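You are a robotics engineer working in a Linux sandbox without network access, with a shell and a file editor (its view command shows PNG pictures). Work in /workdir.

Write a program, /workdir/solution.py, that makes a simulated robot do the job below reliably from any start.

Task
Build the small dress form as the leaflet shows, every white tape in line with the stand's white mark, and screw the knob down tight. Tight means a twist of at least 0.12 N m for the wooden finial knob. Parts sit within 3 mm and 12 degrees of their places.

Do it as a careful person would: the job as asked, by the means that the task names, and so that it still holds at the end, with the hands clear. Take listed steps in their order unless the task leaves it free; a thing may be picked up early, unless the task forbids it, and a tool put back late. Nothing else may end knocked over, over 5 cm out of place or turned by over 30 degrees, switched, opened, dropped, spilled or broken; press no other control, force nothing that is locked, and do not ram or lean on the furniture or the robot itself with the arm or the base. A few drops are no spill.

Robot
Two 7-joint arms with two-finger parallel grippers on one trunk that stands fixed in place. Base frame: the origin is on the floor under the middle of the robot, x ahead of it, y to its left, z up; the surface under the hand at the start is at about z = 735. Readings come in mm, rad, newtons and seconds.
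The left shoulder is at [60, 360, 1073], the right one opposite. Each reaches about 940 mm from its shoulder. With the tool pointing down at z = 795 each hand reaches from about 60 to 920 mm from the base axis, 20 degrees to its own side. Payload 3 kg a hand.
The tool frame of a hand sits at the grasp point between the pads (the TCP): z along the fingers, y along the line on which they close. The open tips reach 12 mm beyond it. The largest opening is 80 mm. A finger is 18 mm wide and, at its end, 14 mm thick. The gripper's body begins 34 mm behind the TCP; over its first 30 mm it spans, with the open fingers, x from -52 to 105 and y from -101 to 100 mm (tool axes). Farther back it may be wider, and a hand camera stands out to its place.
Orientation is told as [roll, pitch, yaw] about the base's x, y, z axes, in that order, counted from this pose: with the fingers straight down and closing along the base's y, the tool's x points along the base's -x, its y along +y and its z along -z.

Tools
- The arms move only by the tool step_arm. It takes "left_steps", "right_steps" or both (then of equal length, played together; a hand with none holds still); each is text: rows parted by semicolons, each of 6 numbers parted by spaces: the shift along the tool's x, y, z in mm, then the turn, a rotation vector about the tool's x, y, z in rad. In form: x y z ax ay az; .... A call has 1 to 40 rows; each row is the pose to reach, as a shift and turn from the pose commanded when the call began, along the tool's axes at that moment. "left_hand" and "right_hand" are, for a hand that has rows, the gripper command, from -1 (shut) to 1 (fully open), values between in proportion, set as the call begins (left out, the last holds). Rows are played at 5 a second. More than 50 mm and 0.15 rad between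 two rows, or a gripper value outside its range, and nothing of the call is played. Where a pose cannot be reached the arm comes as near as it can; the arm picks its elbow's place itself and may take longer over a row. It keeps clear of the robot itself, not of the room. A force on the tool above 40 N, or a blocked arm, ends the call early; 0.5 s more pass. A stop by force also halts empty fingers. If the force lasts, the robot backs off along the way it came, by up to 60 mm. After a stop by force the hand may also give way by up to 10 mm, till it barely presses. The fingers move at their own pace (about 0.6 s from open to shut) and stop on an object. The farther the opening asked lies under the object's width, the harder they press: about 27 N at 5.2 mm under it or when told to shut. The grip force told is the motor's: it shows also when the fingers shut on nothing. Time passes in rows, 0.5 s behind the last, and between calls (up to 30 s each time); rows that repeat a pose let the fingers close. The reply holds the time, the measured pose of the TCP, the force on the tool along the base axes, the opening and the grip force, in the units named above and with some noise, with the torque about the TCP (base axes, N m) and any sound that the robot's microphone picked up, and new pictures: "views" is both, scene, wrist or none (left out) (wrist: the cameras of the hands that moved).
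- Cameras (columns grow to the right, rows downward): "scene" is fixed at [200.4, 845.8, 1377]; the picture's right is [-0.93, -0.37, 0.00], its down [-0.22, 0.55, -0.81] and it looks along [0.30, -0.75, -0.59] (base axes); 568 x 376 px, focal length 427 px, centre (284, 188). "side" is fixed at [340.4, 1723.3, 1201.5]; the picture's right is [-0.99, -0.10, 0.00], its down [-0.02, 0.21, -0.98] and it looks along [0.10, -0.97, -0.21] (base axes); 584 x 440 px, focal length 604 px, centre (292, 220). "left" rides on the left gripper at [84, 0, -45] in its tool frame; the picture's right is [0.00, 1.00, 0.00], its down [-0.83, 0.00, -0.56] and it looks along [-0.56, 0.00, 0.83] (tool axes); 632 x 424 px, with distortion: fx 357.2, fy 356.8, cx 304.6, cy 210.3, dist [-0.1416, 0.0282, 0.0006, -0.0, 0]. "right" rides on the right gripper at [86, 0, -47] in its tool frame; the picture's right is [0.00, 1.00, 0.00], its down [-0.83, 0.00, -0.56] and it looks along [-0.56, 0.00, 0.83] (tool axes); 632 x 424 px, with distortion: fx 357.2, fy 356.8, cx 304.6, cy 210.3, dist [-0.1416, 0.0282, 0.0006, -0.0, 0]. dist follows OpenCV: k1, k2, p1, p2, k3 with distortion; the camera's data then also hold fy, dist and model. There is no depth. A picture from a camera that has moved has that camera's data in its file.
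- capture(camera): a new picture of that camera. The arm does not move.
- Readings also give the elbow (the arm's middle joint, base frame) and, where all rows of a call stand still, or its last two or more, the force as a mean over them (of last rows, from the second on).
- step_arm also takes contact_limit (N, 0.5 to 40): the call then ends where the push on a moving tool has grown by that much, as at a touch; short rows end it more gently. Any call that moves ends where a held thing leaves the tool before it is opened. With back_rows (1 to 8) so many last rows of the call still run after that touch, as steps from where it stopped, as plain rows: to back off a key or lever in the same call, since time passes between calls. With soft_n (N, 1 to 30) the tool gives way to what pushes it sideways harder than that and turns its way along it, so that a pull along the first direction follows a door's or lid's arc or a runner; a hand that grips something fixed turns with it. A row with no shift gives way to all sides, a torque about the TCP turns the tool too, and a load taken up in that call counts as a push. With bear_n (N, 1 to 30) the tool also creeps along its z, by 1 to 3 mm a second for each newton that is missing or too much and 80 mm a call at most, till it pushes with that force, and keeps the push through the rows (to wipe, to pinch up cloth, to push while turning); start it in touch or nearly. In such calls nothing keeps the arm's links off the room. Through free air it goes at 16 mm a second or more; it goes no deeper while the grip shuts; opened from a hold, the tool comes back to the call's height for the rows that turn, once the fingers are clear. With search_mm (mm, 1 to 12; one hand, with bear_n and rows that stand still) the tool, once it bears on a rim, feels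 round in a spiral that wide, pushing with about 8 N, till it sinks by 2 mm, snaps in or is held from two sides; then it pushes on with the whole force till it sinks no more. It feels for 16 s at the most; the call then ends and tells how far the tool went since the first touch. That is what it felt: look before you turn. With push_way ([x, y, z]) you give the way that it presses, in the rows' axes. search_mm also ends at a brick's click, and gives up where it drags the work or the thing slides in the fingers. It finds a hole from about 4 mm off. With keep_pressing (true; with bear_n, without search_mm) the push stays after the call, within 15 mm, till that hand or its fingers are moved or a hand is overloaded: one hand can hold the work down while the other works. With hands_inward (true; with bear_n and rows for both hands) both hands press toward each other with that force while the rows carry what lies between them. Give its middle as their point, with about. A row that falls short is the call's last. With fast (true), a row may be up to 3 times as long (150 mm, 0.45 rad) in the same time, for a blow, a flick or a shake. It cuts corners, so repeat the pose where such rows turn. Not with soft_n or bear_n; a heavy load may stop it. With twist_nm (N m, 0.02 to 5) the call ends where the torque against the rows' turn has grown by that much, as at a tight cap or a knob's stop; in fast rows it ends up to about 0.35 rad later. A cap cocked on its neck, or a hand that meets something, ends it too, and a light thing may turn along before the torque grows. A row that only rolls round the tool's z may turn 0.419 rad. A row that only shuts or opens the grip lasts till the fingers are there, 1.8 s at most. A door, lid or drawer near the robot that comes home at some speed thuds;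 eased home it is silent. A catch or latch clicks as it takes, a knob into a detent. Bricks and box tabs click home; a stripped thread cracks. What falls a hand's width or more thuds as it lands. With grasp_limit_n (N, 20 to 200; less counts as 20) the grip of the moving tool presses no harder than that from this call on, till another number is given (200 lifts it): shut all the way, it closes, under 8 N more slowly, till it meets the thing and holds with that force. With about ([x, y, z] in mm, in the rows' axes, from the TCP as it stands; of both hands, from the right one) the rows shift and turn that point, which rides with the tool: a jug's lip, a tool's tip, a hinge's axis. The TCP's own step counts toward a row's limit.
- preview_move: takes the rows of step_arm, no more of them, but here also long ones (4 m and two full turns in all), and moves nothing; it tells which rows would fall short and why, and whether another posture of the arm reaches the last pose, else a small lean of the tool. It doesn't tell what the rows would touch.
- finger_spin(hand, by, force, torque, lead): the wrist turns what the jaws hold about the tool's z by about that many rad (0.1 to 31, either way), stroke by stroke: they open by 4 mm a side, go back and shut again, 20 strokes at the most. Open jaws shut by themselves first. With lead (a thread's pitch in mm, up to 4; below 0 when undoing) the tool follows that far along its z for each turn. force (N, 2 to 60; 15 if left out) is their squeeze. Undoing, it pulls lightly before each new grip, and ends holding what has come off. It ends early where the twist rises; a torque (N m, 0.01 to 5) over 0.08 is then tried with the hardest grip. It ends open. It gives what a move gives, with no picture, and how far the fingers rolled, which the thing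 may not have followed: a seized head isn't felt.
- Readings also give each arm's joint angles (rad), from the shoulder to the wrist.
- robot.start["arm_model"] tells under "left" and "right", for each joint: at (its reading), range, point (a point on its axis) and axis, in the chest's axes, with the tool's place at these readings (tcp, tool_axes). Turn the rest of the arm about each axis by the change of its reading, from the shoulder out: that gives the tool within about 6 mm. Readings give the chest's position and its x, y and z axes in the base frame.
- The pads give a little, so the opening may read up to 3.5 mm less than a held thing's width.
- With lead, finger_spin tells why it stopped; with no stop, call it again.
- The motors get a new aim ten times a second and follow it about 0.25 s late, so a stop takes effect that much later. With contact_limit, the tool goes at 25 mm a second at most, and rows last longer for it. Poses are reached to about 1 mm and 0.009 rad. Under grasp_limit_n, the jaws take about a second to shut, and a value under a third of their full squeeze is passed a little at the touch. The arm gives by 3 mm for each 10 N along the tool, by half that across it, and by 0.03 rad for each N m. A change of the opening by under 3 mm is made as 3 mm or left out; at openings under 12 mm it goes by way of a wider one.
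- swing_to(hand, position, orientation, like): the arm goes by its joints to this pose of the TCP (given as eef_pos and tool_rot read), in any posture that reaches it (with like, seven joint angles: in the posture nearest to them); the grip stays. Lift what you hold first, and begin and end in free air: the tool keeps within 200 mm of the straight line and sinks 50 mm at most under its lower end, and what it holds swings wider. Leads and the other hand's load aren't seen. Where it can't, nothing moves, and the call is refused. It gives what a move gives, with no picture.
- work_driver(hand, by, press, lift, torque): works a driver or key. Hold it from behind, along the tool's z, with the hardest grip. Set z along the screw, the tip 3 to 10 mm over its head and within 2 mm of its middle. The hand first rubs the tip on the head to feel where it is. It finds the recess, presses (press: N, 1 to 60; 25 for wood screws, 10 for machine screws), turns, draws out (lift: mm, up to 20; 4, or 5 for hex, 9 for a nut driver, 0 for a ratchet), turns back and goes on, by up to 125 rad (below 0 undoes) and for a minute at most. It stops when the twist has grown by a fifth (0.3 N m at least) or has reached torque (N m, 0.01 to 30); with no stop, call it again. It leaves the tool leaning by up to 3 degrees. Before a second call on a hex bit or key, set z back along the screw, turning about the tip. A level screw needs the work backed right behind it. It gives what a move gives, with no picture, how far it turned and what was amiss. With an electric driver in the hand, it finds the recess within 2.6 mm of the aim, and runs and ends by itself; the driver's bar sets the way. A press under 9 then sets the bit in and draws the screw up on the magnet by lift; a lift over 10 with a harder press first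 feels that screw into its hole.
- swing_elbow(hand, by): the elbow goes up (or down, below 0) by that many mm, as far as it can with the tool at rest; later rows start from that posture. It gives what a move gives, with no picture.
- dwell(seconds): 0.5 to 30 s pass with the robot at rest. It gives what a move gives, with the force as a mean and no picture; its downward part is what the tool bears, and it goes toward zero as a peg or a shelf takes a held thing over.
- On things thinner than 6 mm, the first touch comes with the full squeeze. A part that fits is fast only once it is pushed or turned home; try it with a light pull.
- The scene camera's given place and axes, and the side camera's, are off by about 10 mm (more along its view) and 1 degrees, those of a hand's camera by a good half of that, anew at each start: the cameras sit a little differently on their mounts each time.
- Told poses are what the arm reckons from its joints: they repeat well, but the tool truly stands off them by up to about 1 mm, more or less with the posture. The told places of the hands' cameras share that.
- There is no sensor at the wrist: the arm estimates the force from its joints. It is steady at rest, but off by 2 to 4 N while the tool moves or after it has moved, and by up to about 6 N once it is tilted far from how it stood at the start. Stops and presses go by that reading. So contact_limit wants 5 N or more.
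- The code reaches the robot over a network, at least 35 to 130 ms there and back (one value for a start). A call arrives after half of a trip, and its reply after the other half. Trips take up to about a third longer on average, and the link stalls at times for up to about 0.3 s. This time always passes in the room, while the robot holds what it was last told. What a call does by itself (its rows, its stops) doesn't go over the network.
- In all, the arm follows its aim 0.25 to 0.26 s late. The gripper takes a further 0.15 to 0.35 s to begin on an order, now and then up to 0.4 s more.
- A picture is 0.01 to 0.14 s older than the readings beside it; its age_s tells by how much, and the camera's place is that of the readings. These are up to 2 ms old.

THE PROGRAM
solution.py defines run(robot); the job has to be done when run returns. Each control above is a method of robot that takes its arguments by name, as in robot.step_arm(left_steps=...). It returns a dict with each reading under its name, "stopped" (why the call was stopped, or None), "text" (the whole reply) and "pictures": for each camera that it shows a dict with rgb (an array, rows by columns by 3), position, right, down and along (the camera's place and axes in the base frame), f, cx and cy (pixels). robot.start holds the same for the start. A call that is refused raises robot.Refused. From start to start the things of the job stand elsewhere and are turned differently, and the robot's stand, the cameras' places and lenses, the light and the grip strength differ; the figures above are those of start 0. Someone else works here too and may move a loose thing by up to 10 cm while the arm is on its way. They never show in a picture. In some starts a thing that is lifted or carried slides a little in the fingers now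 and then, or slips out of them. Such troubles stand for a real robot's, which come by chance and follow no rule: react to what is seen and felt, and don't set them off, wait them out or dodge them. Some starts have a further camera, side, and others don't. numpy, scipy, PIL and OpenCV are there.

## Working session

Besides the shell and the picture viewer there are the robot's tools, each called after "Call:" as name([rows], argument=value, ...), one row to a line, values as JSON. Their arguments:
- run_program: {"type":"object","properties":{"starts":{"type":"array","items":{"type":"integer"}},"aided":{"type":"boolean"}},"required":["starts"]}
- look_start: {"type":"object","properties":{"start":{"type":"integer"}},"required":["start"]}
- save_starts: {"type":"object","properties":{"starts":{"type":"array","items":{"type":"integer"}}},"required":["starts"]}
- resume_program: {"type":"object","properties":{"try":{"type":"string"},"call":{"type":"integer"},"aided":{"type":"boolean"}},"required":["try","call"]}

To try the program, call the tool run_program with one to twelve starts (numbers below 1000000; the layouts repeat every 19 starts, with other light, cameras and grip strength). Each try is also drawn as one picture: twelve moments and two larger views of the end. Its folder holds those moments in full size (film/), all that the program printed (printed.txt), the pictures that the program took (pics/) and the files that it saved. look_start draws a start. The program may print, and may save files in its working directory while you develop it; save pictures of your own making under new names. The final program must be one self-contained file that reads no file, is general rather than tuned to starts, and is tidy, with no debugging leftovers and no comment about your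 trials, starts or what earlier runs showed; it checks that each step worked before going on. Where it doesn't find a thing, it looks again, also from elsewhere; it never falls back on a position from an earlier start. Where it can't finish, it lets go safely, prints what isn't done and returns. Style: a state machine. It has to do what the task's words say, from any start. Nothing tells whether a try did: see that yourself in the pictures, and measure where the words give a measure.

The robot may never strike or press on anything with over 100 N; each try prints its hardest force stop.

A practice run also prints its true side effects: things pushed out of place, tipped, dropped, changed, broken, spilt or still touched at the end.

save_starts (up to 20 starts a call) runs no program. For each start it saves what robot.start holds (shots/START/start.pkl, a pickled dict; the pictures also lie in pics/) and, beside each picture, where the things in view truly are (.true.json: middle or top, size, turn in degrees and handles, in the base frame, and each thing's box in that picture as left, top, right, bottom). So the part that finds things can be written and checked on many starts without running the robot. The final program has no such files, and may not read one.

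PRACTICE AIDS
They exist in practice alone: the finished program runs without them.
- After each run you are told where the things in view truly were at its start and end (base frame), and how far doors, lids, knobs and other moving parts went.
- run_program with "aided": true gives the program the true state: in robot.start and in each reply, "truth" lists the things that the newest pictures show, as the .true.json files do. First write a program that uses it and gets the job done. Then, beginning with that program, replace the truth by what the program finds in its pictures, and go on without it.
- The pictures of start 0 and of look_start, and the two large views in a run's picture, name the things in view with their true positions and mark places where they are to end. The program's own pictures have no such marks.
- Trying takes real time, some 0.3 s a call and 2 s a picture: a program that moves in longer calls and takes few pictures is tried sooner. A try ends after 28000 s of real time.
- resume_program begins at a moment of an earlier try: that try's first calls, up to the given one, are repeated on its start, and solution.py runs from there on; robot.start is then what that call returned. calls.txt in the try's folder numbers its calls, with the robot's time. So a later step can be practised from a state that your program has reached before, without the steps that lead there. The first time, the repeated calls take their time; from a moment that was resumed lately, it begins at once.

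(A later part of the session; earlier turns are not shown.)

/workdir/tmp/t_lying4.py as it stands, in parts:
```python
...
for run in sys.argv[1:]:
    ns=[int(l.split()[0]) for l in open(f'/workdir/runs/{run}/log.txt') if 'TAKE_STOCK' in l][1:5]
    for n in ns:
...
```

```bash
cd /workdir; cat src/30_find.py; cat src/10_shapes.py
```

```text
# ---------------------------------------------------------------- finding things

CELL, LEVEL = 2.5, BOARD_Z + 15
GRID_X, GRID_Y = np.arange(180, 950, CELL), np.arange(-900, 900, CELL)
GRID = np.stack(np.meshgrid(GRID_X, GRID_Y, indexing="ij"), -1)


def from_above(view, z):
    """The view's colours laid out on the level z over GRID, and where it shows that level."""
    points = np.dstack([GRID, np.full(GRID.shape[:2], z)])
    local = view.local(points)
    pixels = view.pixels(local)
    seen = view.shows(pixels.reshape(-1, 2), 1).reshape(GRID.shape[:2])
    seen &= (norm(local[..., :2]) < 1.4 * local[..., 2]) & (norm(local) < 2.0 * (view.pose[2, 3] - z))
    return view.sample(pixels)[1], seen


def band_mean(values, seen, inner, outer):
    """Mean of the seen cells between two radii round each cell, and the share of them that is seen."""
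    reach = int(outer / CELL)
    radius = CELL * np.hypot(*np.mgrid[-reach:reach + 1, -reach:reach + 1])
    kernel = ((radius >= inner) & (radius <= outer)).astype(np.float32)
    share = cv2.filter2D(seen.astype(np.float32), -1, kernel / kernel.sum())
    return cv2.filter2D((values * seen).astype(np.float32), -1, kernel / kernel.sum()) / (share + 1e-3), share


def guesses(view, level, shape, allowed, most=3):
    """Rough poses of blobs that have the shape's colour and size, the likeliest first."""
    rgb, seen = level
    length, width = shape.size[:2]
    if shape.colour is None:
        grey = rgb.max(-1)
        like = ramp(grey / np.median(grey[seen & allowed]), 0.8, 0.5) * likeness(rgb, None)
    else:
        like = likeness(rgb, shape.colour)
    body, share = band_mean(like, seen, 0.3 * width * (shape.colour is None), 0.45 * width)
    score = body - band_mean(like, seen, 0.5 * length + 8, 0.5 * length + 18)[0]
    if shape is NECK:
        wall = band_mean(rgb[..., 1], seen, 8, 12)[0]
        hole = ramp(band_mean(rgb[..., 1], seen, 0, 4)[0] / (wall + 1), 0.9, 0.4)
        score = 0.5 * score + hole * band_mean(like, seen, 8, 12)[0]
    score = cv2.GaussianBlur(score * (share > 0.7) * allowed, (0, 0), 0.12 * width / CELL)
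    for _ in range(most):
        peak = np.unravel_index(score.argmax(), score.shape)
        if score[peak] < 0.22:
            return
        near = norm(GRID - GRID[peak]) < 0.5 * length + 12
        score[near] = 0
        centre, yaw = GRID[peak], 0.0
        if shape.taped:
            mass = (like * seen)[near] + 1e-6
            centre = np.average(GRID[near], 0, mass)
            axis = np.linalg.eigh(np.cov(GRID[near].T, aweights=mass))[1][:, 1]
            yaw = np.arctan2(axis[1], axis[0])
        middle = view.on_level(view.project([*centre, LEVEL]), BOARD_Z + 0.6 * shape.height)[0]
        yield upright([*middle[:2], BOARD_Z], yaw)


def tape_contrast(thing, view):
    """How much whiter it is where the tape should be than beside it."""
    spots = thing.shape.tape + np.array([[x, y, 0] for x in (0, -8, 8) for y in (-1.5, 0, 1.5)])
    pixels = view.project(thing.place(spots))
    if not view.shows(pixels).all():
        return 0.0
    white = view.sample(pixels)[1].min(1).reshape(3, 3).mean(1)
    return float(1 - white[1:].max() / (white[0] + 1))


def turned(thing, yaw):
    """The thing turned about its middle."""
    centre = frame(thing.shape.middle)
    return Thing(thing.shape, thing.pose @ centre @ upright((0, 0, 0), yaw) @ inverse(centre), thing.spread)


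def best_taped(options, views):
    """Of several poses of a thing, the one that puts its tape on white."""
    return max(options, key=lambda option: sum(tape_contrast(option, view) for view in views))


def locate(shape, pose, views, reach):
    """Fits the shape to the views from a rough pose."""
    thing = Thing(shape, pose, FLAT)
    fit([(thing, view) for view in views], reach)
    if shape.tape is not None:
        thing = best_taped([turned(thing, yaw * DEGREE) for yaw in range(0, 360, 180 if shape.taped else 3)], views)
        fit([(thing, view) for view in views], 4)
    return thing


def sight(shape, guess, view):
    """Shadow and glare can draw a fit of the black foot aside, so a middling one is tried anew from all round."""
    first = best = locate(shape, guess, [view], 10)
    for shift in ring(0, 8)[::8]:
        if shape.colour is None and 0.35 < best.support < 0.75:
            best = max(best, locate(shape, shifted(first.pose, shift), [view], 5), key=lambda thing: thing.support)
    return best


def in_sight(view, point):
    return view.shows(view.project([point]), 8)[0] and norm(view.local(point)) < 2.0 * (view.pose[2, 3] - point[2])


def board_cues(view):
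    """Over GRID, how much lighter and warmer it gets along x and y and how grey it is; nan where it isn't seen."""
    rgb, seen = from_above(view, BOARD_Z)
    red, _, blue = np.where(seen, np.log(cv2.blur(rgb, (3, 3)) + 8).transpose(2, 0, 1), np.nan)
    tone = 3 * red - 2 * blue
    rises = [np.clip(np.roll(tone, -3, axis) - np.roll(tone, 3, axis), -0.2, 0.2) for axis in range(2)]
    return [*rises, ramp(np.abs(red - blue - 0.01), 0.1, 0.04)]


def find_board(views):
    """Pose of the middle of the board, with its length along y; it is grey, and darker than the table round it."""
    cues = np.ma.masked_invalid([board_cues(view) for view in views]).mean(0).filled(0)
    cells = CELL * np.mgrid[-110:111, -205:206].transpose(1, 2, 0)
    best = None
    for yaw in np.arange(-12, 13) * DEGREE:
        inside = ramp(beyond(upright((0, 0, 0), yaw), cells), 5, -5)
        score = sum(cv2.filter2D(cue, -1, kernel, borderType=cv2.BORDER_CONSTANT)
                    for cue, kernel in zip(cues, [*np.gradient(-inside), 0.003 * inside]))
        peak = np.unravel_index(score.argmax(), score.shape)
        if best is None or score[peak] > best[0]:
            best = score[peak], upright([*GRID[peak], BOARD_Z], yaw)
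    return best[1]


def beyond(board, xy):
    """How far points are outside the board's edge; negative on the board."""
    return (np.abs((np.asarray(xy) - board[:2, 3]) @ board[:2, :2]) - BOARD_SIZE / 2).max(-1)


def find_leaflet(views, board, things):
    """Points on the leaflet, which leans back from the front of the print that is seen behind the board."""
    local = (GRID - board[:2, 3]) @ board[:2, :2]
    behind = (local[..., 0] > BOARD_SIZE[0] / 2 + 12) & (np.abs(local[..., 1]) < BOARD_SIZE[1] / 2 + 40)
    for thing in things:
        behind &= norm(GRID - thing.middle[:2]) > thing.shape.size[0] / 2 + 25
    ink = np.zeros(GRID.shape[:2], bool)
    for view in views:
        rgb, seen = from_above(view, TABLE_Z)
        image = np.clip(rgb, 0, 255).astype(np.uint8)
        darker = (1 - (image + 1.0) / (cv2.medianBlur(image, 21) + 1.0)).max(-1) > 0.25
        ink |= darker & behind & (cv2.erode(seen.astype(np.uint8), np.ones((5, 5), np.uint8)) > 0)
    count, labels = cv2.connectedComponents(cv2.dilate(ink.astype(np.uint8), np.ones((17, 17), np.uint8)))
    sizes = np.bincount(labels[ink], minlength=count)
    if sizes.max() < 150:
        return np.empty((0, 3))
    cells = np.argwhere(ink & (labels == sizes.argmax()))[:, ::-1].astype(np.int32)
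    sheet = cv2.fillConvexPoly(np.zeros(ink.shape, np.uint8), cv2.convexHull(cells), 1)
    sheet = cv2.dilate(sheet, np.ones((7, 13), np.uint8))
    front = [(GRID_X[sheet[:, j].argmax()], GRID_Y[j]) for j in np.flatnonzero(sheet.any(0))[::5]]
    return np.array([[x + 0.45 * rise, y, TABLE_Z + rise] for x, y in front for rise in range(0, 281, 14)])


def colour_share(thing, view):
    """How much of the thing's top, or of its side if the top glares, has its colour."""
    skin = thing.shape.skin[[-1, len(thing.shape.skin) // 2], ::3] * [0.75, 0.75, 1]
    return likeness(view.sample(view.project(thing.place(skin)))[1], thing.shape.colour).mean(1).max()


def merit(thing, views):
    """How well a fitted thing agrees with the views, from 0 to 1."""
    return thing.support * min(1.0, 0.3 + np.mean([colour_share(thing, view) for view in views]))


def sightings_in(views, shapes, allowed):
    """Every likely place of each shape in each view, as (view, thing) pairs."""
    found = []
    for view in views:
        level = from_above(view, LEVEL)
        found += [(view, sight(shape, pose, view)) for shape in shapes for pose in guesses(view, level, shape, allowed)]
    return [(view, thing) for view, thing in found if merit(thing, [view]) > 0.4]


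def agree(sightings):
    """For each shape the sightings of the place that the views speak for most; no two share a place."""
    groups = []
    for view, thing in sightings:
        group = [(other_view, other) for other_view, other in sightings
                 if other.shape is thing.shape and apart(other.pose, thing.pose) < 30]
        views = {seen_in for seen_in, _ in sightings if in_sight(seen_in, thing.middle)} | {view}
        total = sum(merit(other, [other_view]) ** 3 for other_view, other in group)
        groups.append((total / (len(views) + 0.5), merit(thing, [view]), thing, group))
    chosen = {}
    for _, _, thing, group in sorted(groups, key=lambda entry: entry[:2], reverse=True):
        if thing.shape not in chosen and all(apart(thing.pose, other.pose) > 22 for other, _ in chosen.values()):
            chosen[thing.shape] = thing, group
    return chosen


def resolve(chosen, cameras=()):
    """Fits each thing to the views of the camera that saw it most, together with the mounts of these cameras.

    A slight tilt or drop can't be told from so far off, so things count as flat on the board unless clearly propped up.
    """
    things, matches, pairs = [], [], []
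    for best, group in chosen.values():
        if best.shape.tape is not None:
            best = best_taped([other for _, other in group], [view for view, _ in group])
            group = [(view, other) for view, other in group
                     if abs(wrap(yaw_of(other.pose) - yaw_of(best.pose))) < 15 * DEGREE]
        thing = Thing(best.shape, best.pose, FLAT)
        things.append(thing)
        camera = Counter(view.camera for view, _ in group).most_common(1)[0][0]
        for view, other in group:
            if view.camera is camera:
                matches += [match._replace(thing=thing, points=apply(spin_between(other, best), match.points))
                            for match in other.matches]
                pairs.append((thing, view))
    if not things:
        return {}
    for tolerance in (20, 12, 7, 4, 2, 1, 1):
        adjust(matches, things, cameras, tolerance)
    for thing in things:
        if thing.shape in ORDER[:-1]:
            flat, free = Thing(thing.shape, thing.pose, FLAT), Thing(thing.shape, thing.pose)
            for option in (flat, free):
                fit([(option, view) for other, view in pairs if other is thing], 4)
            propped = tilt_of(free.pose) > 6 * DEGREE or free.pose[2, 3] > BOARD_Z + 4
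            if propped and free.support > max(0.5, flat.support + 0.05):
                thing.pose, thing.spread = free.pose, free.spread
    fit(pairs, 2, cameras)
    return {thing.shape: thing for thing in things}


def spin_between(thing, other):
    """The turn about its axis that tells two fits of a round thing apart; none for a thing with a front."""
    return upright((0, 0, 0), (thing.shape.tape is None) * (yaw_of(thing.pose) - yaw_of(other.pose)))


def find_bare_stand(views, allowed):
    shape = Stand()
    stand = resolve(agree(sightings_in(views, [shape], allowed))).get(shape)
    return stand and locate(shape, stand.pose, [view for view in views if in_sight(view, stand.middle)], 3)


def likely_places(views, allowed, shape, spacing, known=()):
    """The known places and, a spacing apart, those of the shape's likeliest blob in each view."""
    places = list(known)
    for view in views:
        places += [pose for pose in guesses(view, from_above(view, LEVEL), shape, allowed, 1)
                   if all(apart(pose, other) > spacing for other in places)]
    return places


def find_loaded_stand(views, allowed, shape, last_pose):
    """The stand under its parts, which may hide the mark; it is tried at several angles in each likely place."""
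    places, best = likely_places(views, allowed, shape, 8, [last_pose]), None
    for spin, place in itertools.product((0, 30, -30, 60, -60), places):
        stand = Thing(shape, upright(place[:3, 3], yaw_of(last_pose) + spin * DEGREE), FLAT)
        pairs = [(stand, view) for view in views if in_sight(view, stand.middle)]
        if pairs:
            fit(pairs, 12)
            best = stand if stand.support > (best.support if best else 0.55) else best
        if best and best.support > 0.72:
            break
    return best


# The tilts at which the wooden parts come to rest when they fall over, and the support that shows them to be upright.
TOPPLES = {COLUMN: [90 * DEGREE], KNOB: [69 * DEGREE, 90 * DEGREE, 146 * DEGREE]}
SURELY_UPRIGHT = {COLUMN: 0.75, KNOB: 0.86}


def is_toppled(thing):
    return thing.shape in TOPPLES and tilt_of(thing.pose) > 40 * DEGREE


def resting(shape, place, tilt, yaw):
    """A thing that rests on the board at a tilt, with its middle over a place."""
    pose = upright(place[:3, 3], yaw) @ frame(axes=turn([0, tilt, 0])) @ frame(-shape.middle)
    return Thing(shape, shifted(pose, (BOARD_Z - apply(pose, shape.points)[:, 2].min()) * UP), FLAT)


def find_toppled(views, allowed, shape):
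    """The wooden part where it is seen to lie on its side or its head; None if it fits clearly better upright."""
    stances = [(0, 0), *itertools.product(TOPPLES[shape], AROUND[::6])]
    best, highest = None, 0.55
    for place in likely_places(views, allowed, shape, 20):
        nearest = sorted((view for view in views if in_sight(view, place[:3, 3])),
                         key=lambda view: -view.scale(place[:3, 3]))
        own = [view for view in nearest if view.camera is nearest[0].camera][:4]
        for tilt, yaw in stances if own else ():
            thing = resting(shape, place, tilt, yaw)
            fit([(thing, view) for view in own], 8)
            worth = merit(thing, own) + 0.04 * is_toppled(thing)
            if worth > highest:
                best, highest = thing, worth
                note('   topple', tilt, yaw, against(thing), worth)  #dbg
    return best if best and is_toppled(best) else None


def find_parts(views, allowed, shapes):
    """The loose parts by their shapes; a wooden one that shows poorly or not at all may have fallen over."""
    found = resolve(agree(sightings_in(views, shapes, allowed)))
    for shape in shapes:
        if shape in TOPPLES and not (shape in found and found[shape].support > SURELY_UPRIGHT[shape]):
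            vacant = allowed.copy()
            for other in found.values():
                if other.shape is not shape and other.support > 0.65:
                    vacant &= norm(GRID - other.middle[:2]) > other.shape.size[:2].min() / 2 + 8
            if thing := find_toppled(views, vacant, shape):
                found = {key: other for key, other in found.items() if norm(other.middle - thing.middle) > 20}
                found[shape] = thing
    return found


def refit(thing, view, reach):
    """The loose thing as a close view shows it, flat on the board unless it clearly isn't or has fallen over."""
    free = Thing(thing.shape, thing.pose, FLAT if thing.shape is KNOB or is_toppled(thing) else FREE)
    fit([(free, view)], reach)
    if is_toppled(thing):
        return free
    flat = Thing(thing.shape, upright([*free.pose[:2, 3], BOARD_Z], yaw_of(free.pose)), FLAT)
    fit([(flat, view)], 3)
    lies_flat = tilt_of(free.pose) < 4 * DEGREE and abs(free.pose[2, 3] - BOARD_Z) < 2.5
    return flat if lies_flat or flat.support > free.support - 0.12 else free


STEADY = np.array([1.0, 0.6, 0.7, 0.04, 0.025, 0.03])
SLIDING = np.array([8, 0.6, 8, 0.04, 0.3, 0.03])
SLIDES = [(0, 0, 0), (0, 8, 0), (9, 0, 0), (-9, 0, 0), (0, 0, 0.35), (0, 0, -0.35), (0, 6, 0.7), (0, 6, -0.7)]


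def fit_in_hand(shape, pose, view, width, spread, ignored=()):
    """Fits the held thing in the tool's frame, centred between the pads and squashed to their width."""
    thing = Thing(shape, shifted(pose, [0, -apply(pose, shape.middle)[1], 0]), spread)
    thing.ignored = ignored
    if shape is KNOB:
        for body in finger_bodies(width):
            view.hide(body, 4)
    if shape.soft:
        thing.squash = thing.expected_squash = max(0.0, 1 - (width + 1.4) / np.ptp(thing.hull[:, 1]))
        thing.squash_axis = thing.pose[1, :3]
    fit([(thing, view)], 3 if spread is STEADY else 6)
    return thing


def find_in_hand(shape, expected, view, width):
    """The held thing in the tool's frame; it may have slid along the pads or turned between them."""
    best = fit_in_hand(shape, expected, view, width, STEADY)
    for along, down, pitch in SLIDES:
        if best.support < 0.75:
            guess = frame((along, 0, down), turn([0, pitch, 0])) @ expected
            thing = fit_in_hand(shape, guess, view, width, SLIDING)
            best = thing if thing.support > best.support + 0.08 else best
    return best


# ---------------------------------------------------------------- the kit

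OUTLINE, CREASE, DARK, LIGHT = range(4)
Edge = namedtuple("Edge", "points ways kind colour")
AROUND = np.linspace(0, 2 * np.pi, 48, endpoint=False)


def ring(height, half_length, front=None, back=None, power=2.4):
    """A level circle or superellipse round the z axis; the front is toward -y."""
    if front is None:
        front, back, power = half_length, half_length, 2.0
    c, s = np.cos(AROUND), np.sin(AROUND)
    x = half_length * np.sign(c) * np.abs(c) ** (2 / power)
    y = np.where(s < 0, -front, back) * np.abs(s) ** (2 / power)
    return np.c_[x, y, np.full(len(x), height)]


def oblong(height, half_x, y0, y1, count=5):
    """Points along the sides of a level rectangle, anticlockwise, and the ways along them."""
    corners = np.array([[-half_x, y0, height], [half_x, y0, height], [half_x, y1, height], [-half_x, y1, height]])
    ways = np.roll(corners, -1, 0) - corners
    points = corners[:, None] + np.linspace(0.25, 0.75, count)[:, None] * ways[:, None]
    return points.reshape(-1, 3), np.repeat(ways / norm(ways)[:, None], count, 0)


def loop(points):
    """A closed line's points and the ways along it."""
    ways = np.roll(points, -1, 0) - np.roll(points, 1, 0)
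    return points, ways / norm(ways)[:, None]


class Shape:
    """A body lofted through rings. Its origin is at the foot of its axis, which is that of its hole."""

    def __init__(self, name, colour, rings, bore=None, taped=False, soft=False, flat_top=True):
        self.name, self.colour, self.taped, self.soft, self.flat_top = name, colour, taped, soft, flat_top
        self.skin = np.array([ring(*row) for row in rings])
        self.points = self.skin.reshape(-1, 3)
        low, high = self.points.min(0), self.points.max(0)
        self.size, self.middle, self.height = high - low, (high + low) / 2, high[2]
        self.tape = None
        if taped:
            self.bore = oblong(self.height, 5.3, -3.3, 3.3)
            self.tape = np.array([0.0, self.skin[-1, :, 1].min() + 4.2, self.height])
        else:
            self.bore = loop(ring(self.height, bore)[::2]) if bore else None

    def edges(self, eye, project):
        """The edges that a camera at eye sees."""
        pixels = project(self.points).astype(np.float32)
        hull = cv2.convexHull(pixels, clockwise=True, returnPoints=False).ravel()
        ahead = np.roll(hull, -1)
        lengths = norm(pixels[ahead] - pixels[hull])
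        ends = np.cumsum(lengths)
        along = (np.arange(72) + 0.5) / 72 * ends[-1]
        side = np.searchsorted(ends, along)
        a, b = hull[side], ahead[side]
        ways = self.points[b] - self.points[a]
        points = self.points[b] - ways * ((ends[side] - along) / lengths[side])[:, None]
        solid = np.abs(a // len(AROUND) - b // len(AROUND)) <= 1
        found = [Edge(points[solid], ways[solid], OUTLINE, self.colour)]
        if eye[2] > self.height + 8:
            if self.flat_top:
                rim, ways = loop(self.skin[-1])
                facing = np.einsum("ij,ij->i", np.cross(ways, UP), eye - rim) > 0.35 * (eye[2] - self.height)
                found.append(Edge(rim[facing], ways[facing], CREASE, self.colour))
            if self.bore:
                found.append(Edge(*self.bore, DARK, self.colour))
        return found


def uncovered(edges, project, covers, margin=3):
    """What is left of edges a margin of pixels beside some convex bodies."""
    sides = []
    for body in covers:
        corners = cv2.convexHull(project(body).astype(np.float32), clockwise=True)[:, 0]
        ways = np.roll(corners, -1, 0) - corners
        sides.append((corners, ways[:, ::-1] * [-1, 1] / (norm(ways)[:, None] + 1e-9)))
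    for edge in edges:
        pixels, clear = project(edge.points), np.ones(len(edge.points), bool)
        for corners, normals in sides:
            clear &= (pixels @ normals.T - (corners * normals).sum(1)).max(1) > margin
        yield edge._replace(points=edge.points[clear], ways=edge.ways[clear])


class Knob(Shape):
    """A ball on a collar, with a hole that shows from below."""

    HOLE = loop(ring(0, 2.7)[::-3])
    COLLAR = [(0, 9.4), (4, 9.4)]
    BALL = [(7, 9.5), (10, 12.6), (14, 13.2), (18, 13.4), (22, 13.1), (25, 11.9), (28, 8.9), (31, 4)]

    def __init__(self, colour):
        super().__init__("knob", colour, self.COLLAR + self.BALL, flat_top=False)
        self.collar, self.ball = (Shape("", colour, rings, flat_top=False) for rings in (self.COLLAR, self.BALL))

    def edges(self, eye, project):
        hole = [Edge(*self.HOLE, DARK, self.colour)] if eye[2] < -0.4 * norm(eye) else []
        return [*uncovered(self.collar.edges(eye, project), project, [self.ball.points], 0),
                *uncovered(self.ball.edges(eye, project), project, [self.collar.points], 0), *hole]


# Half length, front and back of the torso every 10 mm from the hips up; a slice is 20 mm of it.
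TORSO = [(41.8, 24.0, 27.8), (43.0, 25.8, 29.4), (42.5, 25.6, 28.6), (41.5, 25.3, 28.0), (38.4, 23.2, 25.6),
         (35.5, 21.6, 23.0), (31.4, 21.3, 20.5), (30.5, 20.7, 19.6), (30.6, 21.0, 19.6), (33.4, 25.0, 20.4),
         (35.7, 27.5, 20.8), (37.3, 30.8, 21.3), (39.0, 31.4, 21.7), (41.2, 28.2, 21.5), (43.6, 24.6, 21.5)]
SHOULDERS = [(0, *TORSO[-1]), (6, 45.7, 23.5, 21.6), (11, 45.6, 21.7, 21.0, 2.33), (16, 36.7, 17.5, 18.7, 2.13),
             (22, 17.0, 13.5, 14.0, 2.0)]

# A colour is its hue and the spread of it in degrees, then the least and the greatest saturation.
WOOD = (21, 9, 0.25, 0.6)
FELTS = {"purple": (280, 25, 0.1, 1), "blue": (226, 20, 0.1, 1), "teal": (181, 22, 0.1, 1), "green": (116, 30, 0.1, 1),
         "yellow": (45, 8, 0.35, 1), "orange": (24, 8, 0.4, 1), "red": (2, 7, 0.25, 1)}
COLUMN = Shape("column", WOOD, [(0, 17), (4, 17), (22, 15.5), (35, 17), (40, 17)], bore=6.8)
SLICES = [Shape(name + " slice", colour, [(10 * k, *TORSO[2 * i + k]) for k in range(3)], taped=True, soft=True)
          for i, (name, colour) in enumerate(FELTS.items())]
PINK = Shape("pink slice", (347, 9, 0.15, 0.55), SHOULDERS, taped=True, soft=True, flat_top=False)
NECK = Shape("neck", (39, 14, 0.11, 0.4), [(0, 13), (8, 12), (16, 13)], bore=7.3, soft=True)
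CAP = Shape("neck cap", (39, 10, 0.35, 1), [(0, 16), (7, 16), (9.5, 13), (11, 8)], bore=2.8, flat_top=False)
KNOB = Knob(WOOD)

# The leaflet's order, and the height of each part's foot over the foot of the stand.
ORDER = [COLUMN, *SLICES, PINK, NECK, CAP, KNOB]
SEAT = dict(zip(ORDER, np.cumsum([18] + [shape.height - 0.1 * shape.soft for shape in ORDER[:-1]])))
ROD_TOP = 256.0
TIP_Z = BOARD_Z + ROD_TOP


class Stand(Shape):
    """The black foot with its white mark, under the parts that are on it already.

    The grey rod hardly shows against the board, so it is only known from the foot.
    """

    MARK = np.array([[0.0, -56.2, 11.5], [0.0, -21.8, 18.0]])
    ROD = np.r_[ring(18, 5.5), ring(ROD_TOP, 5.5)]

    def __init__(self, stacked=()):
        super().__init__("stand", None, [(0, 54), (3, 56.2), (10, 56.2), (18, 17)], flat_top=False)
        self.tape = self.MARK[0] + 0.3 * (self.MARK[1] - self.MARK[0])
        self.stacked = list(stacked)
        self.bodies = [shape.points + SEAT[shape] * UP for shape in stacked] + [self.ROD]

    def edges(self, eye, project):
        line, way = np.linspace(*self.MARK, 12)[1:-1], self.MARK[1] - self.MARK[0]
        foot = [Edge(line + [2.8 * side, 0, 0], np.tile(side * way, (len(line), 1)), LIGHT, None) for side in (1, -1)]
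        foot.append(super().edges(eye, project)[0]._replace(kind=DARK))
        found = list(uncovered(foot, project, self.bodies))
        for level, shape in enumerate(self.stacked):
            seat = SEAT[shape] * UP
            outline = shape.edges(eye - seat, lambda points: project(points + seat))[0]
            found += uncovered([outline._replace(points=outline.points + seat)], project, self.bodies[level + 1:])
        return found
```

View /workdir/tmp/v.png

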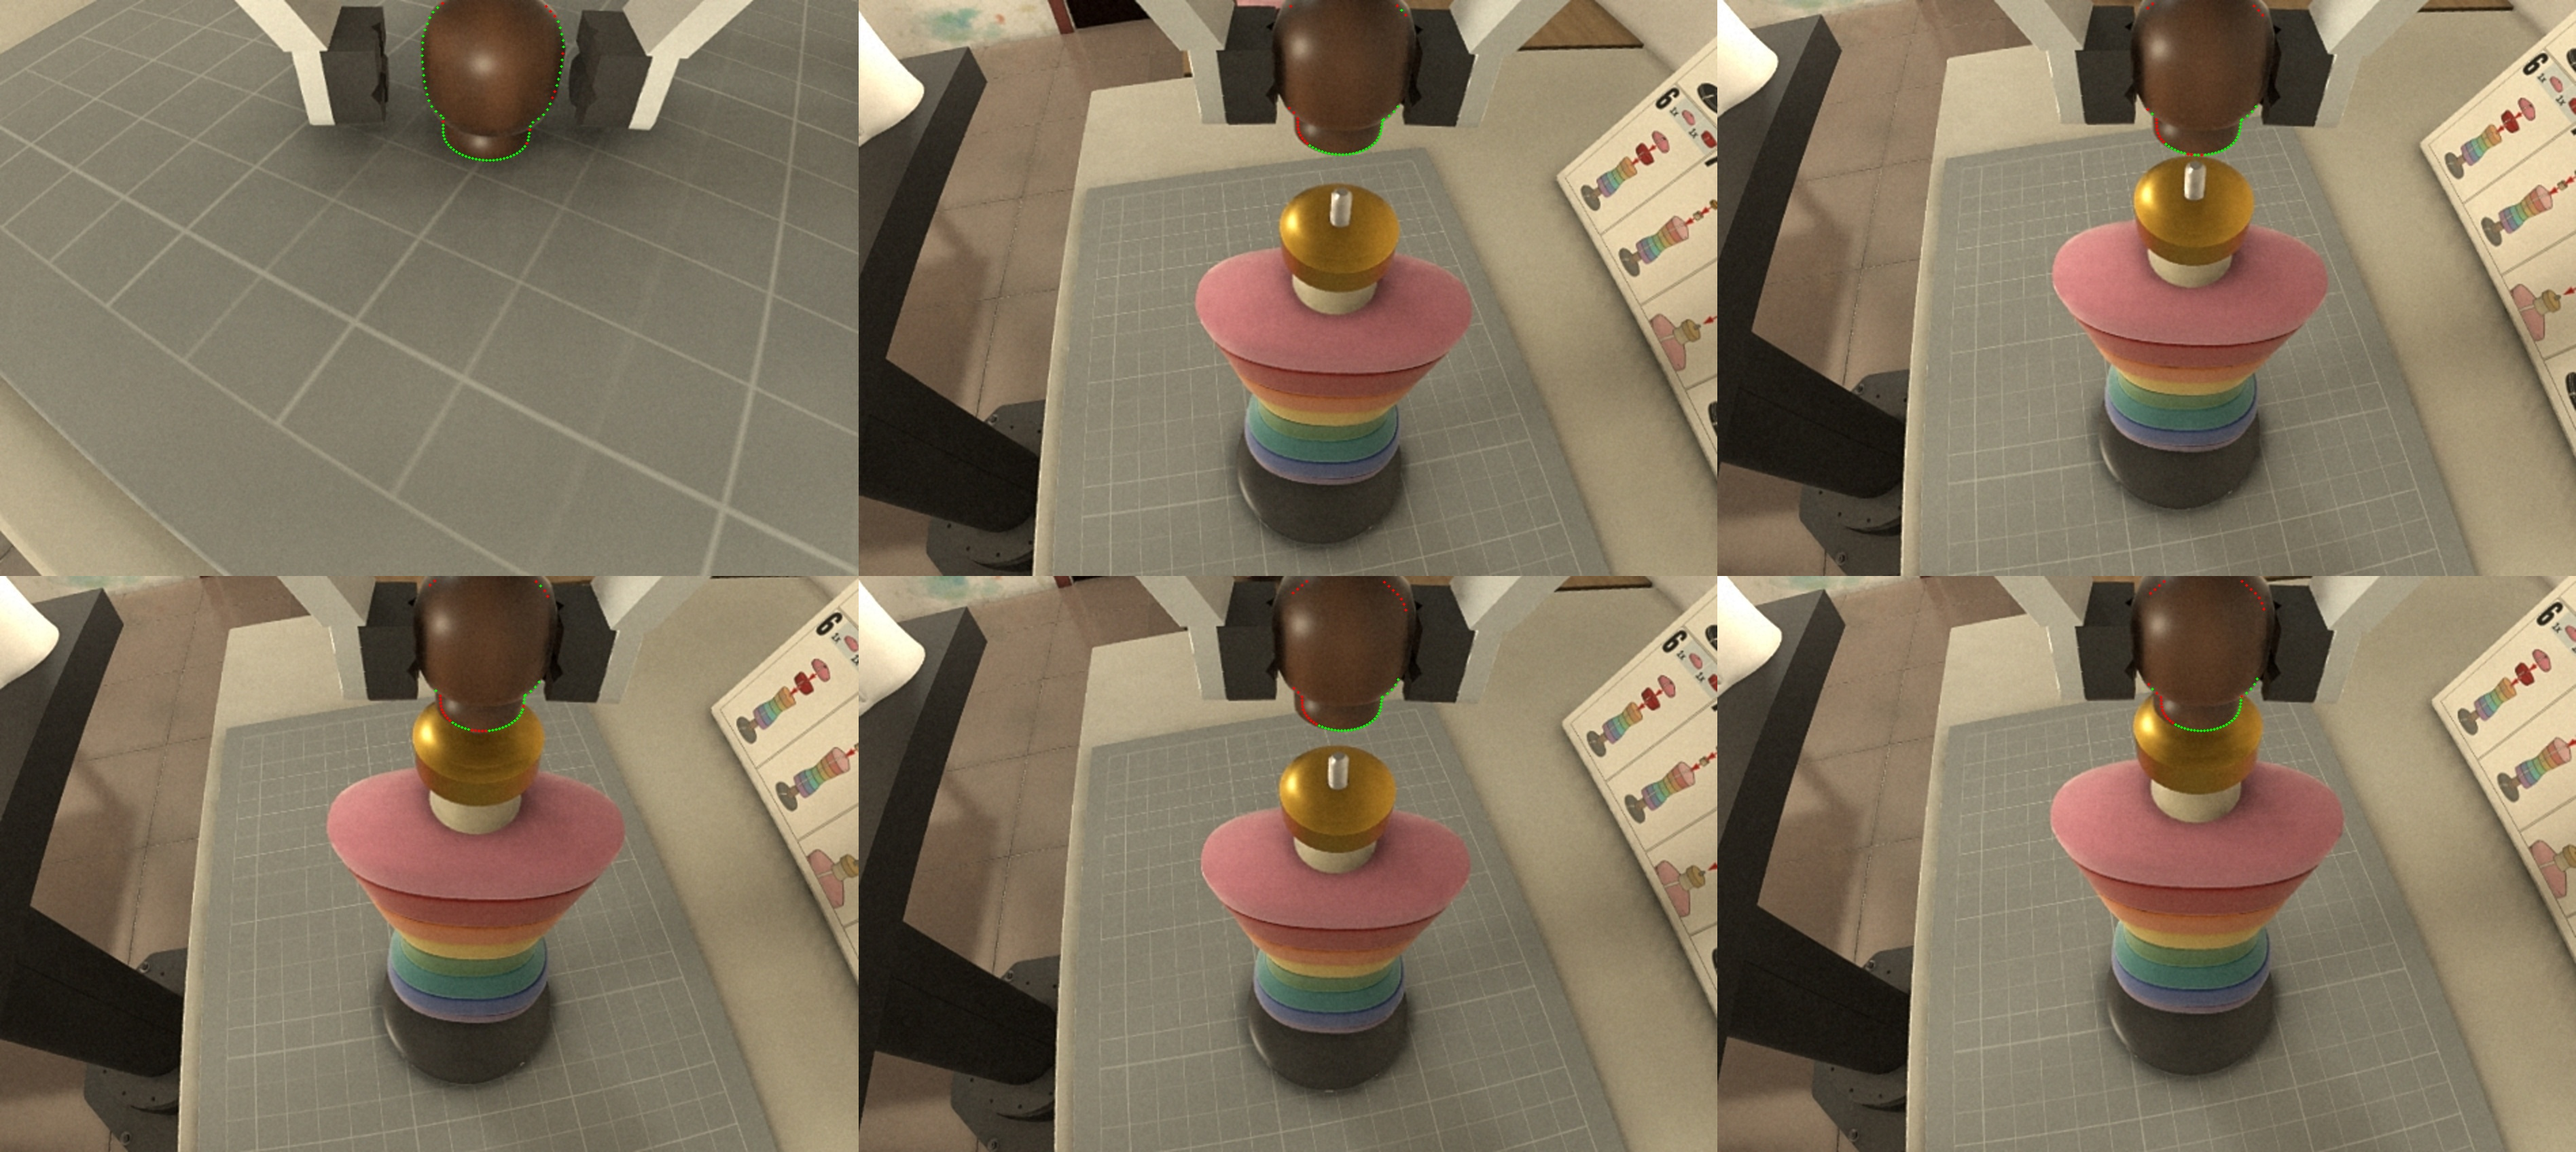

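```bash
cd /workdir; for d in runs/04[6-9]_* runs/05*_* runs/04[0-5]_* runs/03[0-9]_*; do [ -f $d/log.txt ] && grep -H "held knob" $d/log.txt | sed 's/runs\///; s/\/log.txt//; s/held knob \[[^]]*\]//; s/k[0-9]*_knob.jpg//' ; done | cut -c1-170
```

```text
046_start134:364  635  622  yaw -80 tilt 0 s0.95 ERR [0.0 -0.1 0.5]  T0 slid [-0.5 -0.5 -0.3 -0.0 0.1 0.0] 26.00 
046_start135:337  573  557  yaw 80 tilt 0 s0.80 ERR [0.3 -0.5 0.7]  T0 slid [0.2 -0.4 -0.3 0.3 0.0 -0.0] 25.80 
046_start136:276  481  505  yaw -80 tilt 0 s0.90 ERR [1.4 -0.4 0.2]  T0 slid [-0.6 -0.5 -0.5 0.2 0.3 0.0] 26.00 
046_start136:278  482  507  yaw -80 tilt 0 s0.88 ERR [0.9 0.0 -0.3]  T0 slid [0.0 -0.1 -0.1 0.1 0.1 -0.0] 26.00 
046_start137:278  446  461  yaw -9 tilt 2 s0.67 ERR [-1.4 0.3 0.6]  T0 slid [0.1 0.3 0.1 1.6 -0.1 0.0] 26.40 
046_start138:317  527  540  yaw -80 tilt 1 s0.97 ERR [0.2 0.4 0.0]  T0 slid [-0.2 0.2 -0.5 0.5 0.0 0.0] 26.00 
046_start139:334  574  577  yaw -80 tilt 0 s0.91 ERR [0.2 -1.1 -0.3]  T0 slid [-0.0 0.6 -0.3 0.2 0.0 -0.0] 26.10 
046_start140:276  469  485  yaw 51 tilt 0 s0.87 ERR [0.3 0.5 0.2]  T0 slid [-0.1 -0.6 -0.1 0.1 -0.1 -0.0] 26.20 
046_start141:327  564  548  yaw 20 tilt 1 s0.80 ERR [1.4 0.2 0.4]  T0 slid [-0.2 -1.1 -0.0 -0.5 -0.2 -0.0] 25.90 
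055_start142:362  614  745  yaw 80 tilt 0 s0.92 ERR [0.3 1.0 -0.1]  T0 slid [-0.8 0.7 -0.4 -0.1 0.1 -0.0] 26.00 
055_start143:358  628  787  yaw 50 tilt 4 s0.77 ERR [0.2 2.7 -1.5]  T1 slid [-4.3 1.2 0.6 0.6 -3.7 0.0] 25.90 
055_start143:360  630  790  yaw 50 tilt 1 s0.74 ERR [0.1 3.3 -1.2]  T4 slid [-0.0 -0.0 0.1 0.7 -0.2 -0.0] 25.90 
055_start143:367  636  804  yaw 50 tilt 1 s0.66 ERR [1.5 7.4 -5.5]  T4 slid [-5.1 -0.5 3.7 0.5 -0.3 0.0] 25.90 
055_start143:369  637  807  yaw 50 tilt 1 s0.60 ERR [0.9 6.9 -5.7]  T5 slid [0.5 -0.4 0.3 0.3 -0.2 0.0] 25.90 
055_start144:305  523  646  yaw 20 tilt 0 s0.91 ERR [1.0 -0.1 0.3]  T0 slid [0.1 -0.4 0.1 -0.1 -0.1 -0.0] 25.90 
055_start145:273  464  608  yaw 11 tilt 0 s0.95 ERR [0.1 0.1 0.1]  T0 slid [-0.4 0.3 -0.3 -0.1 0.0 -0.0] 25.80 
055_start146:295  502  652  yaw 80 tilt 1 s0.87 ERR [-0.8 -0.2 0.5]  T0 slid [-1.1 0.2 -0.5 1.0 0.2 0.0] 26.40 
055_start147:337  580  720  yaw 80 tilt 0 s0.86 ERR [-0.5 2.0 0.4]  T3 slid [-1.0 1.2 -0.7 -0.2 0.2 -0.0] 26.20 
055_start148:300  498  616  yaw -80 tilt 1 s0.95 ERR [2.0 -0.2 -0.2]  T0 slid [-0.1 1.7 0.2 0.6 -0.2 -0.0] 26.50 
055_start149:341  555  703  yaw -20 tilt 0 s0.97 ERR [-0.1 1.1 -0.2]  T0 slid [0.2 -0.3 0.2 0.0 -0.2 -0.0] 26.20 
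041_start126:283  516  590  yaw -80 tilt 0 s0.95 ERR [0.5 -1.0 0.0]  T0 slid [0.1 0.1 0.2 0.1 -0.3 -0.0] 26.50 
041_start127:303  569  622  yaw 80 tilt 1 s0.91 ERR [-0.0 0.9 -0.5]  T1 slid [0.1 0.6 -0.1 -0.5 -0.1 -0.0] 26.20 
041_start128:321  592  642  yaw 80 tilt 0 s0.95 ERR [0.1 0.2 -0.4]  T0 slid [0.3 0.5 0.1 -0.3 -0.2 -0.0] 26.50 
041_start129:318  590  648  yaw -79 tilt 0 s0.98 ERR [1.3 0.0 -0.6]  T1 slid [-0.2 -0.1 -0.1 0.3 -0.1 0.0] 26.50 
041_start131:278  511  573  yaw -69 tilt 0 s0.84 ERR [-0.5 -0.4 0.6]  T1 slid [-0.8 -0.4 -0.6 -0.2 0.3 -0.0] 26.20 
041_start132:307  540  595  yaw -130 tilt 0 s0.95 ERR [0.3 0.6 -0.5]  T0 slid [-0.2 0.2 -0.3 -0.1 0.1 -0.0] 26.30 
041_start133:292  515  574  yaw -9 tilt 0 s0.94 ERR [-0.3 -0.9 0.2]  T0 slid [-0.2 -0.6 -0.0 -0.2 -0.1 -0.0] 26.20 
045_start130:416  731  291  yaw 11 tilt 0 s0.90 ERR [1.2 -0.9 -0.2]  T0 slid [0.2 0.3 0.1 0.2 -0.1 -0.0] 26.10 
030_start20:365  686  678  yaw -110 tilt 0 s0.94 ERR [-0.1 -0.5 0.1]  T0 slid [-0.5 0.0 -0.4 0.2 0.1 0.0] 26.00 
030_start22:303  567  598  yaw -79 tilt 1 s0.90 ERR [0.3 0.2 -0.2]  T0 slid [-0.1 0.2 -0.1 0.4 -0.1 0.0] 26.10 
030_start24:318  597  597  yaw -80 tilt 1 s0.96 ERR [-0.1 -0.3 0.5]  T0 slid [-0.0 0.5 0.0 0.3 -0.1 -0.0] 26.40 
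030_start28:350  633  619  yaw 81 tilt 0 s0.81 ERR [1.5 0.3 0.6]  T0 slid [0.4 -0.1 -0.3 0.2 0.0 -0.0] 25.90 
030_start29:298  554  601  yaw -80 tilt 1 s0.93 ERR [-0.3 0.1 0.5]  T1 slid [0.1 0.6 0.0 0.1 -0.1 -0.0] 25.90 
030_start31:258  473  517  yaw 10 tilt 0 s0.92 ERR [-0.1 -1.2 -0.3]  T1 slid [1.5 0.3 0.1 0.0 -0.2 -0.0] 25.80 
030_start33:408  775  743  yaw 81 tilt 0 s0.92 ERR [-1.5 -0.1 -0.3]  T0 slid [-0.0 0.3 -0.2 0.2 -0.0 -0.0] 26.50 
031_start19:257  427  455  yaw 20 tilt 0 s0.92 ERR [0.2 0.5 -0.5]  T1 slid [-0.0 0.7 -0.1 -0.0 -0.1 -0.0] 26.00 
031_start21:296  525  533  yaw 80 tilt 1 s0.97 ERR [0.2 -0.3 0.5]  T0 slid [0.2 -0.2 0.1 0.2 -0.2 -0.0] 26.40 
031_start25:292  512  536  yaw -80 tilt 0 s0.92 ERR [1.1 0.7 0.4]  T0 slid [0.4 -0.5 0.0 0.2 -0.2 -0.0] 26.00 
031_start27:275  483  496  yaw 20 tilt 0 s0.89 ERR [0.1 0.9 -0.4]  T0 slid [-0.4 0.8 -0.2 0.0 0.0 -0.0] 25.70 
031_start30:312  537  552  yaw 20 tilt 0 s0.91 ERR [0.2 0.3 0.0]  T1 slid [0.2 0.2 -0.3 -0.1 0.0 -0.0] 26.20 
031_start32:278  488  513  yaw 80 tilt 0 s0.93 ERR [0.2 -0.3 0.5]  T0 slid [0.3 0.2 0.2 -0.1 -0.2 -0.0] 26.20 
031_start36:277  487  521  yaw 110 tilt 0 s0.82 ERR [-0.3 0.2 -0.5]  T0 slid [0.9 -0.1 0.2 0.2 -0.2 0.0] 26.20 
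031_start43:292  518  543  yaw -80 tilt 0 s0.95 ERR [0.6 -0.9 -0.8]  T0 slid [-0.6 -1.1 -0.5 -0.1 0.2 -0.0] 26.10 
034_start100:304  514  716  yaw -80 tilt 0 s0.95 ERR [0.4 -1.0 0.2]  T1 slid [0.2 0.2 -0.3 0.4 -0.1 -0.0] 26.20 
034_start1001:301  548  727  yaw 81 tilt 1 s0.92 ERR [0.0 0.2 0.1]  T1 slid [-1.2 -0.2 -0.7 0.1 0.3 0.0] 26.20 
034_start101:322  548  744  yaw -80 tilt 1 s0.94 ERR [0.6 -0.7 -0.2]  T0 slid [-0.8 -0.1 -0.5 0.5 0.2 -0.0] 26.20 
034_start102:345  599  842  yaw 50 tilt 1 s0.93 ERR [0.6 -0.5 1.6]  T0 slid [0.9 -0.6 0.6 -0.2 -0.5 -0.0] 26.30 
034_start103:284  483  687  yaw 20 tilt 0 s0.97 ERR [-0.3 -1.3 0.3]  T0 slid [0.3 0.3 0.2 -0.0 -0.3 -0.0] 26.00 
034_start104:339  618  852  yaw 81 tilt 0 s0.89 ERR [-0.7 1.1 0.8]  T1 slid [-0.5 0.6 -0.3 0.2 -0.0 -0.0] 26.20 
034_start105:285  495  685  yaw 20 tilt 0 s0.78 ERR [-0.1 1.0 -0.9]  T2 slid [-0.3 1.6 -0.1 -0.2 -0.1 -0.0] 26.30 
034_start106:282  482  675  yaw 20 tilt 1 s0.92 ERR [-0.6 1.0 0.3]  T0 slid [-0.1 2.0 -0.4 0.6 0.1 -0.0] 26.00 
037_start115:309  567  702  yaw 160 tilt 1 s0.88 ERR [0.1 0.3 0.6]  T0 slid [-0.5 0.2 -0.0 0.3 -0.3 -0.0] 26.60 
037_start116:366  667  795  yaw 80 tilt 0 s0.92 ERR [-0.7 1.4 0.5]  T0 slid [-1.0 0.7 -0.6 0.3 0.3 0.0] 26.00 
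037_start117:286  514  653  yaw -80 tilt 0 s0.95 ERR [0.9 -0.4 -0.1]  T0 slid [-0.4 0.1 0.0 0.3 -0.2 -0.0] 26.30 
037_start118:286  506  656  yaw 20 tilt 0 s0.85 ERR [0.3 0.4 -0.6]  T0 slid [0.1 -0.0 -0.1 0.1 -0.1 -0.0] 26.20 
037_start119:355  688  805  yaw -80 tilt 0 s0.97 ERR [0.7 0.0 0.4]  T0 slid [0.2 0.1 0.0 0.2 -0.1 -0.0] 26.10 
037_start120:292  517  649  yaw -80 tilt 0 s0.94 ERR [-0.7 1.0 1.2]  T0 slid [-0.0 -0.3 -0.0 0.0 -0.1 -0.0] 26.20 
037_start121:262  457  599  yaw 50 tilt 1 s0.90 ERR [-0.5 0.3 0.9]  T1 slid [-0.2 0.3 -0.2 0.5 0.1 0.0] 26.20 
037_start122:275  473  624  yaw 20 tilt 1 s0.81 ERR [0.7 -0.3 0.8]  T0 slid [-0.0 -0.2 -0.1 -0.7 -0.1 0.0] 26.00 
039_start123:625 1282 1181  yaw 80 tilt 0 s0.93 ERR [-0.6 -0.5 -0.3]  T0 slid [-0.3 0.3 -0.3 0.4 0.0 -0.0] 26.00 
```

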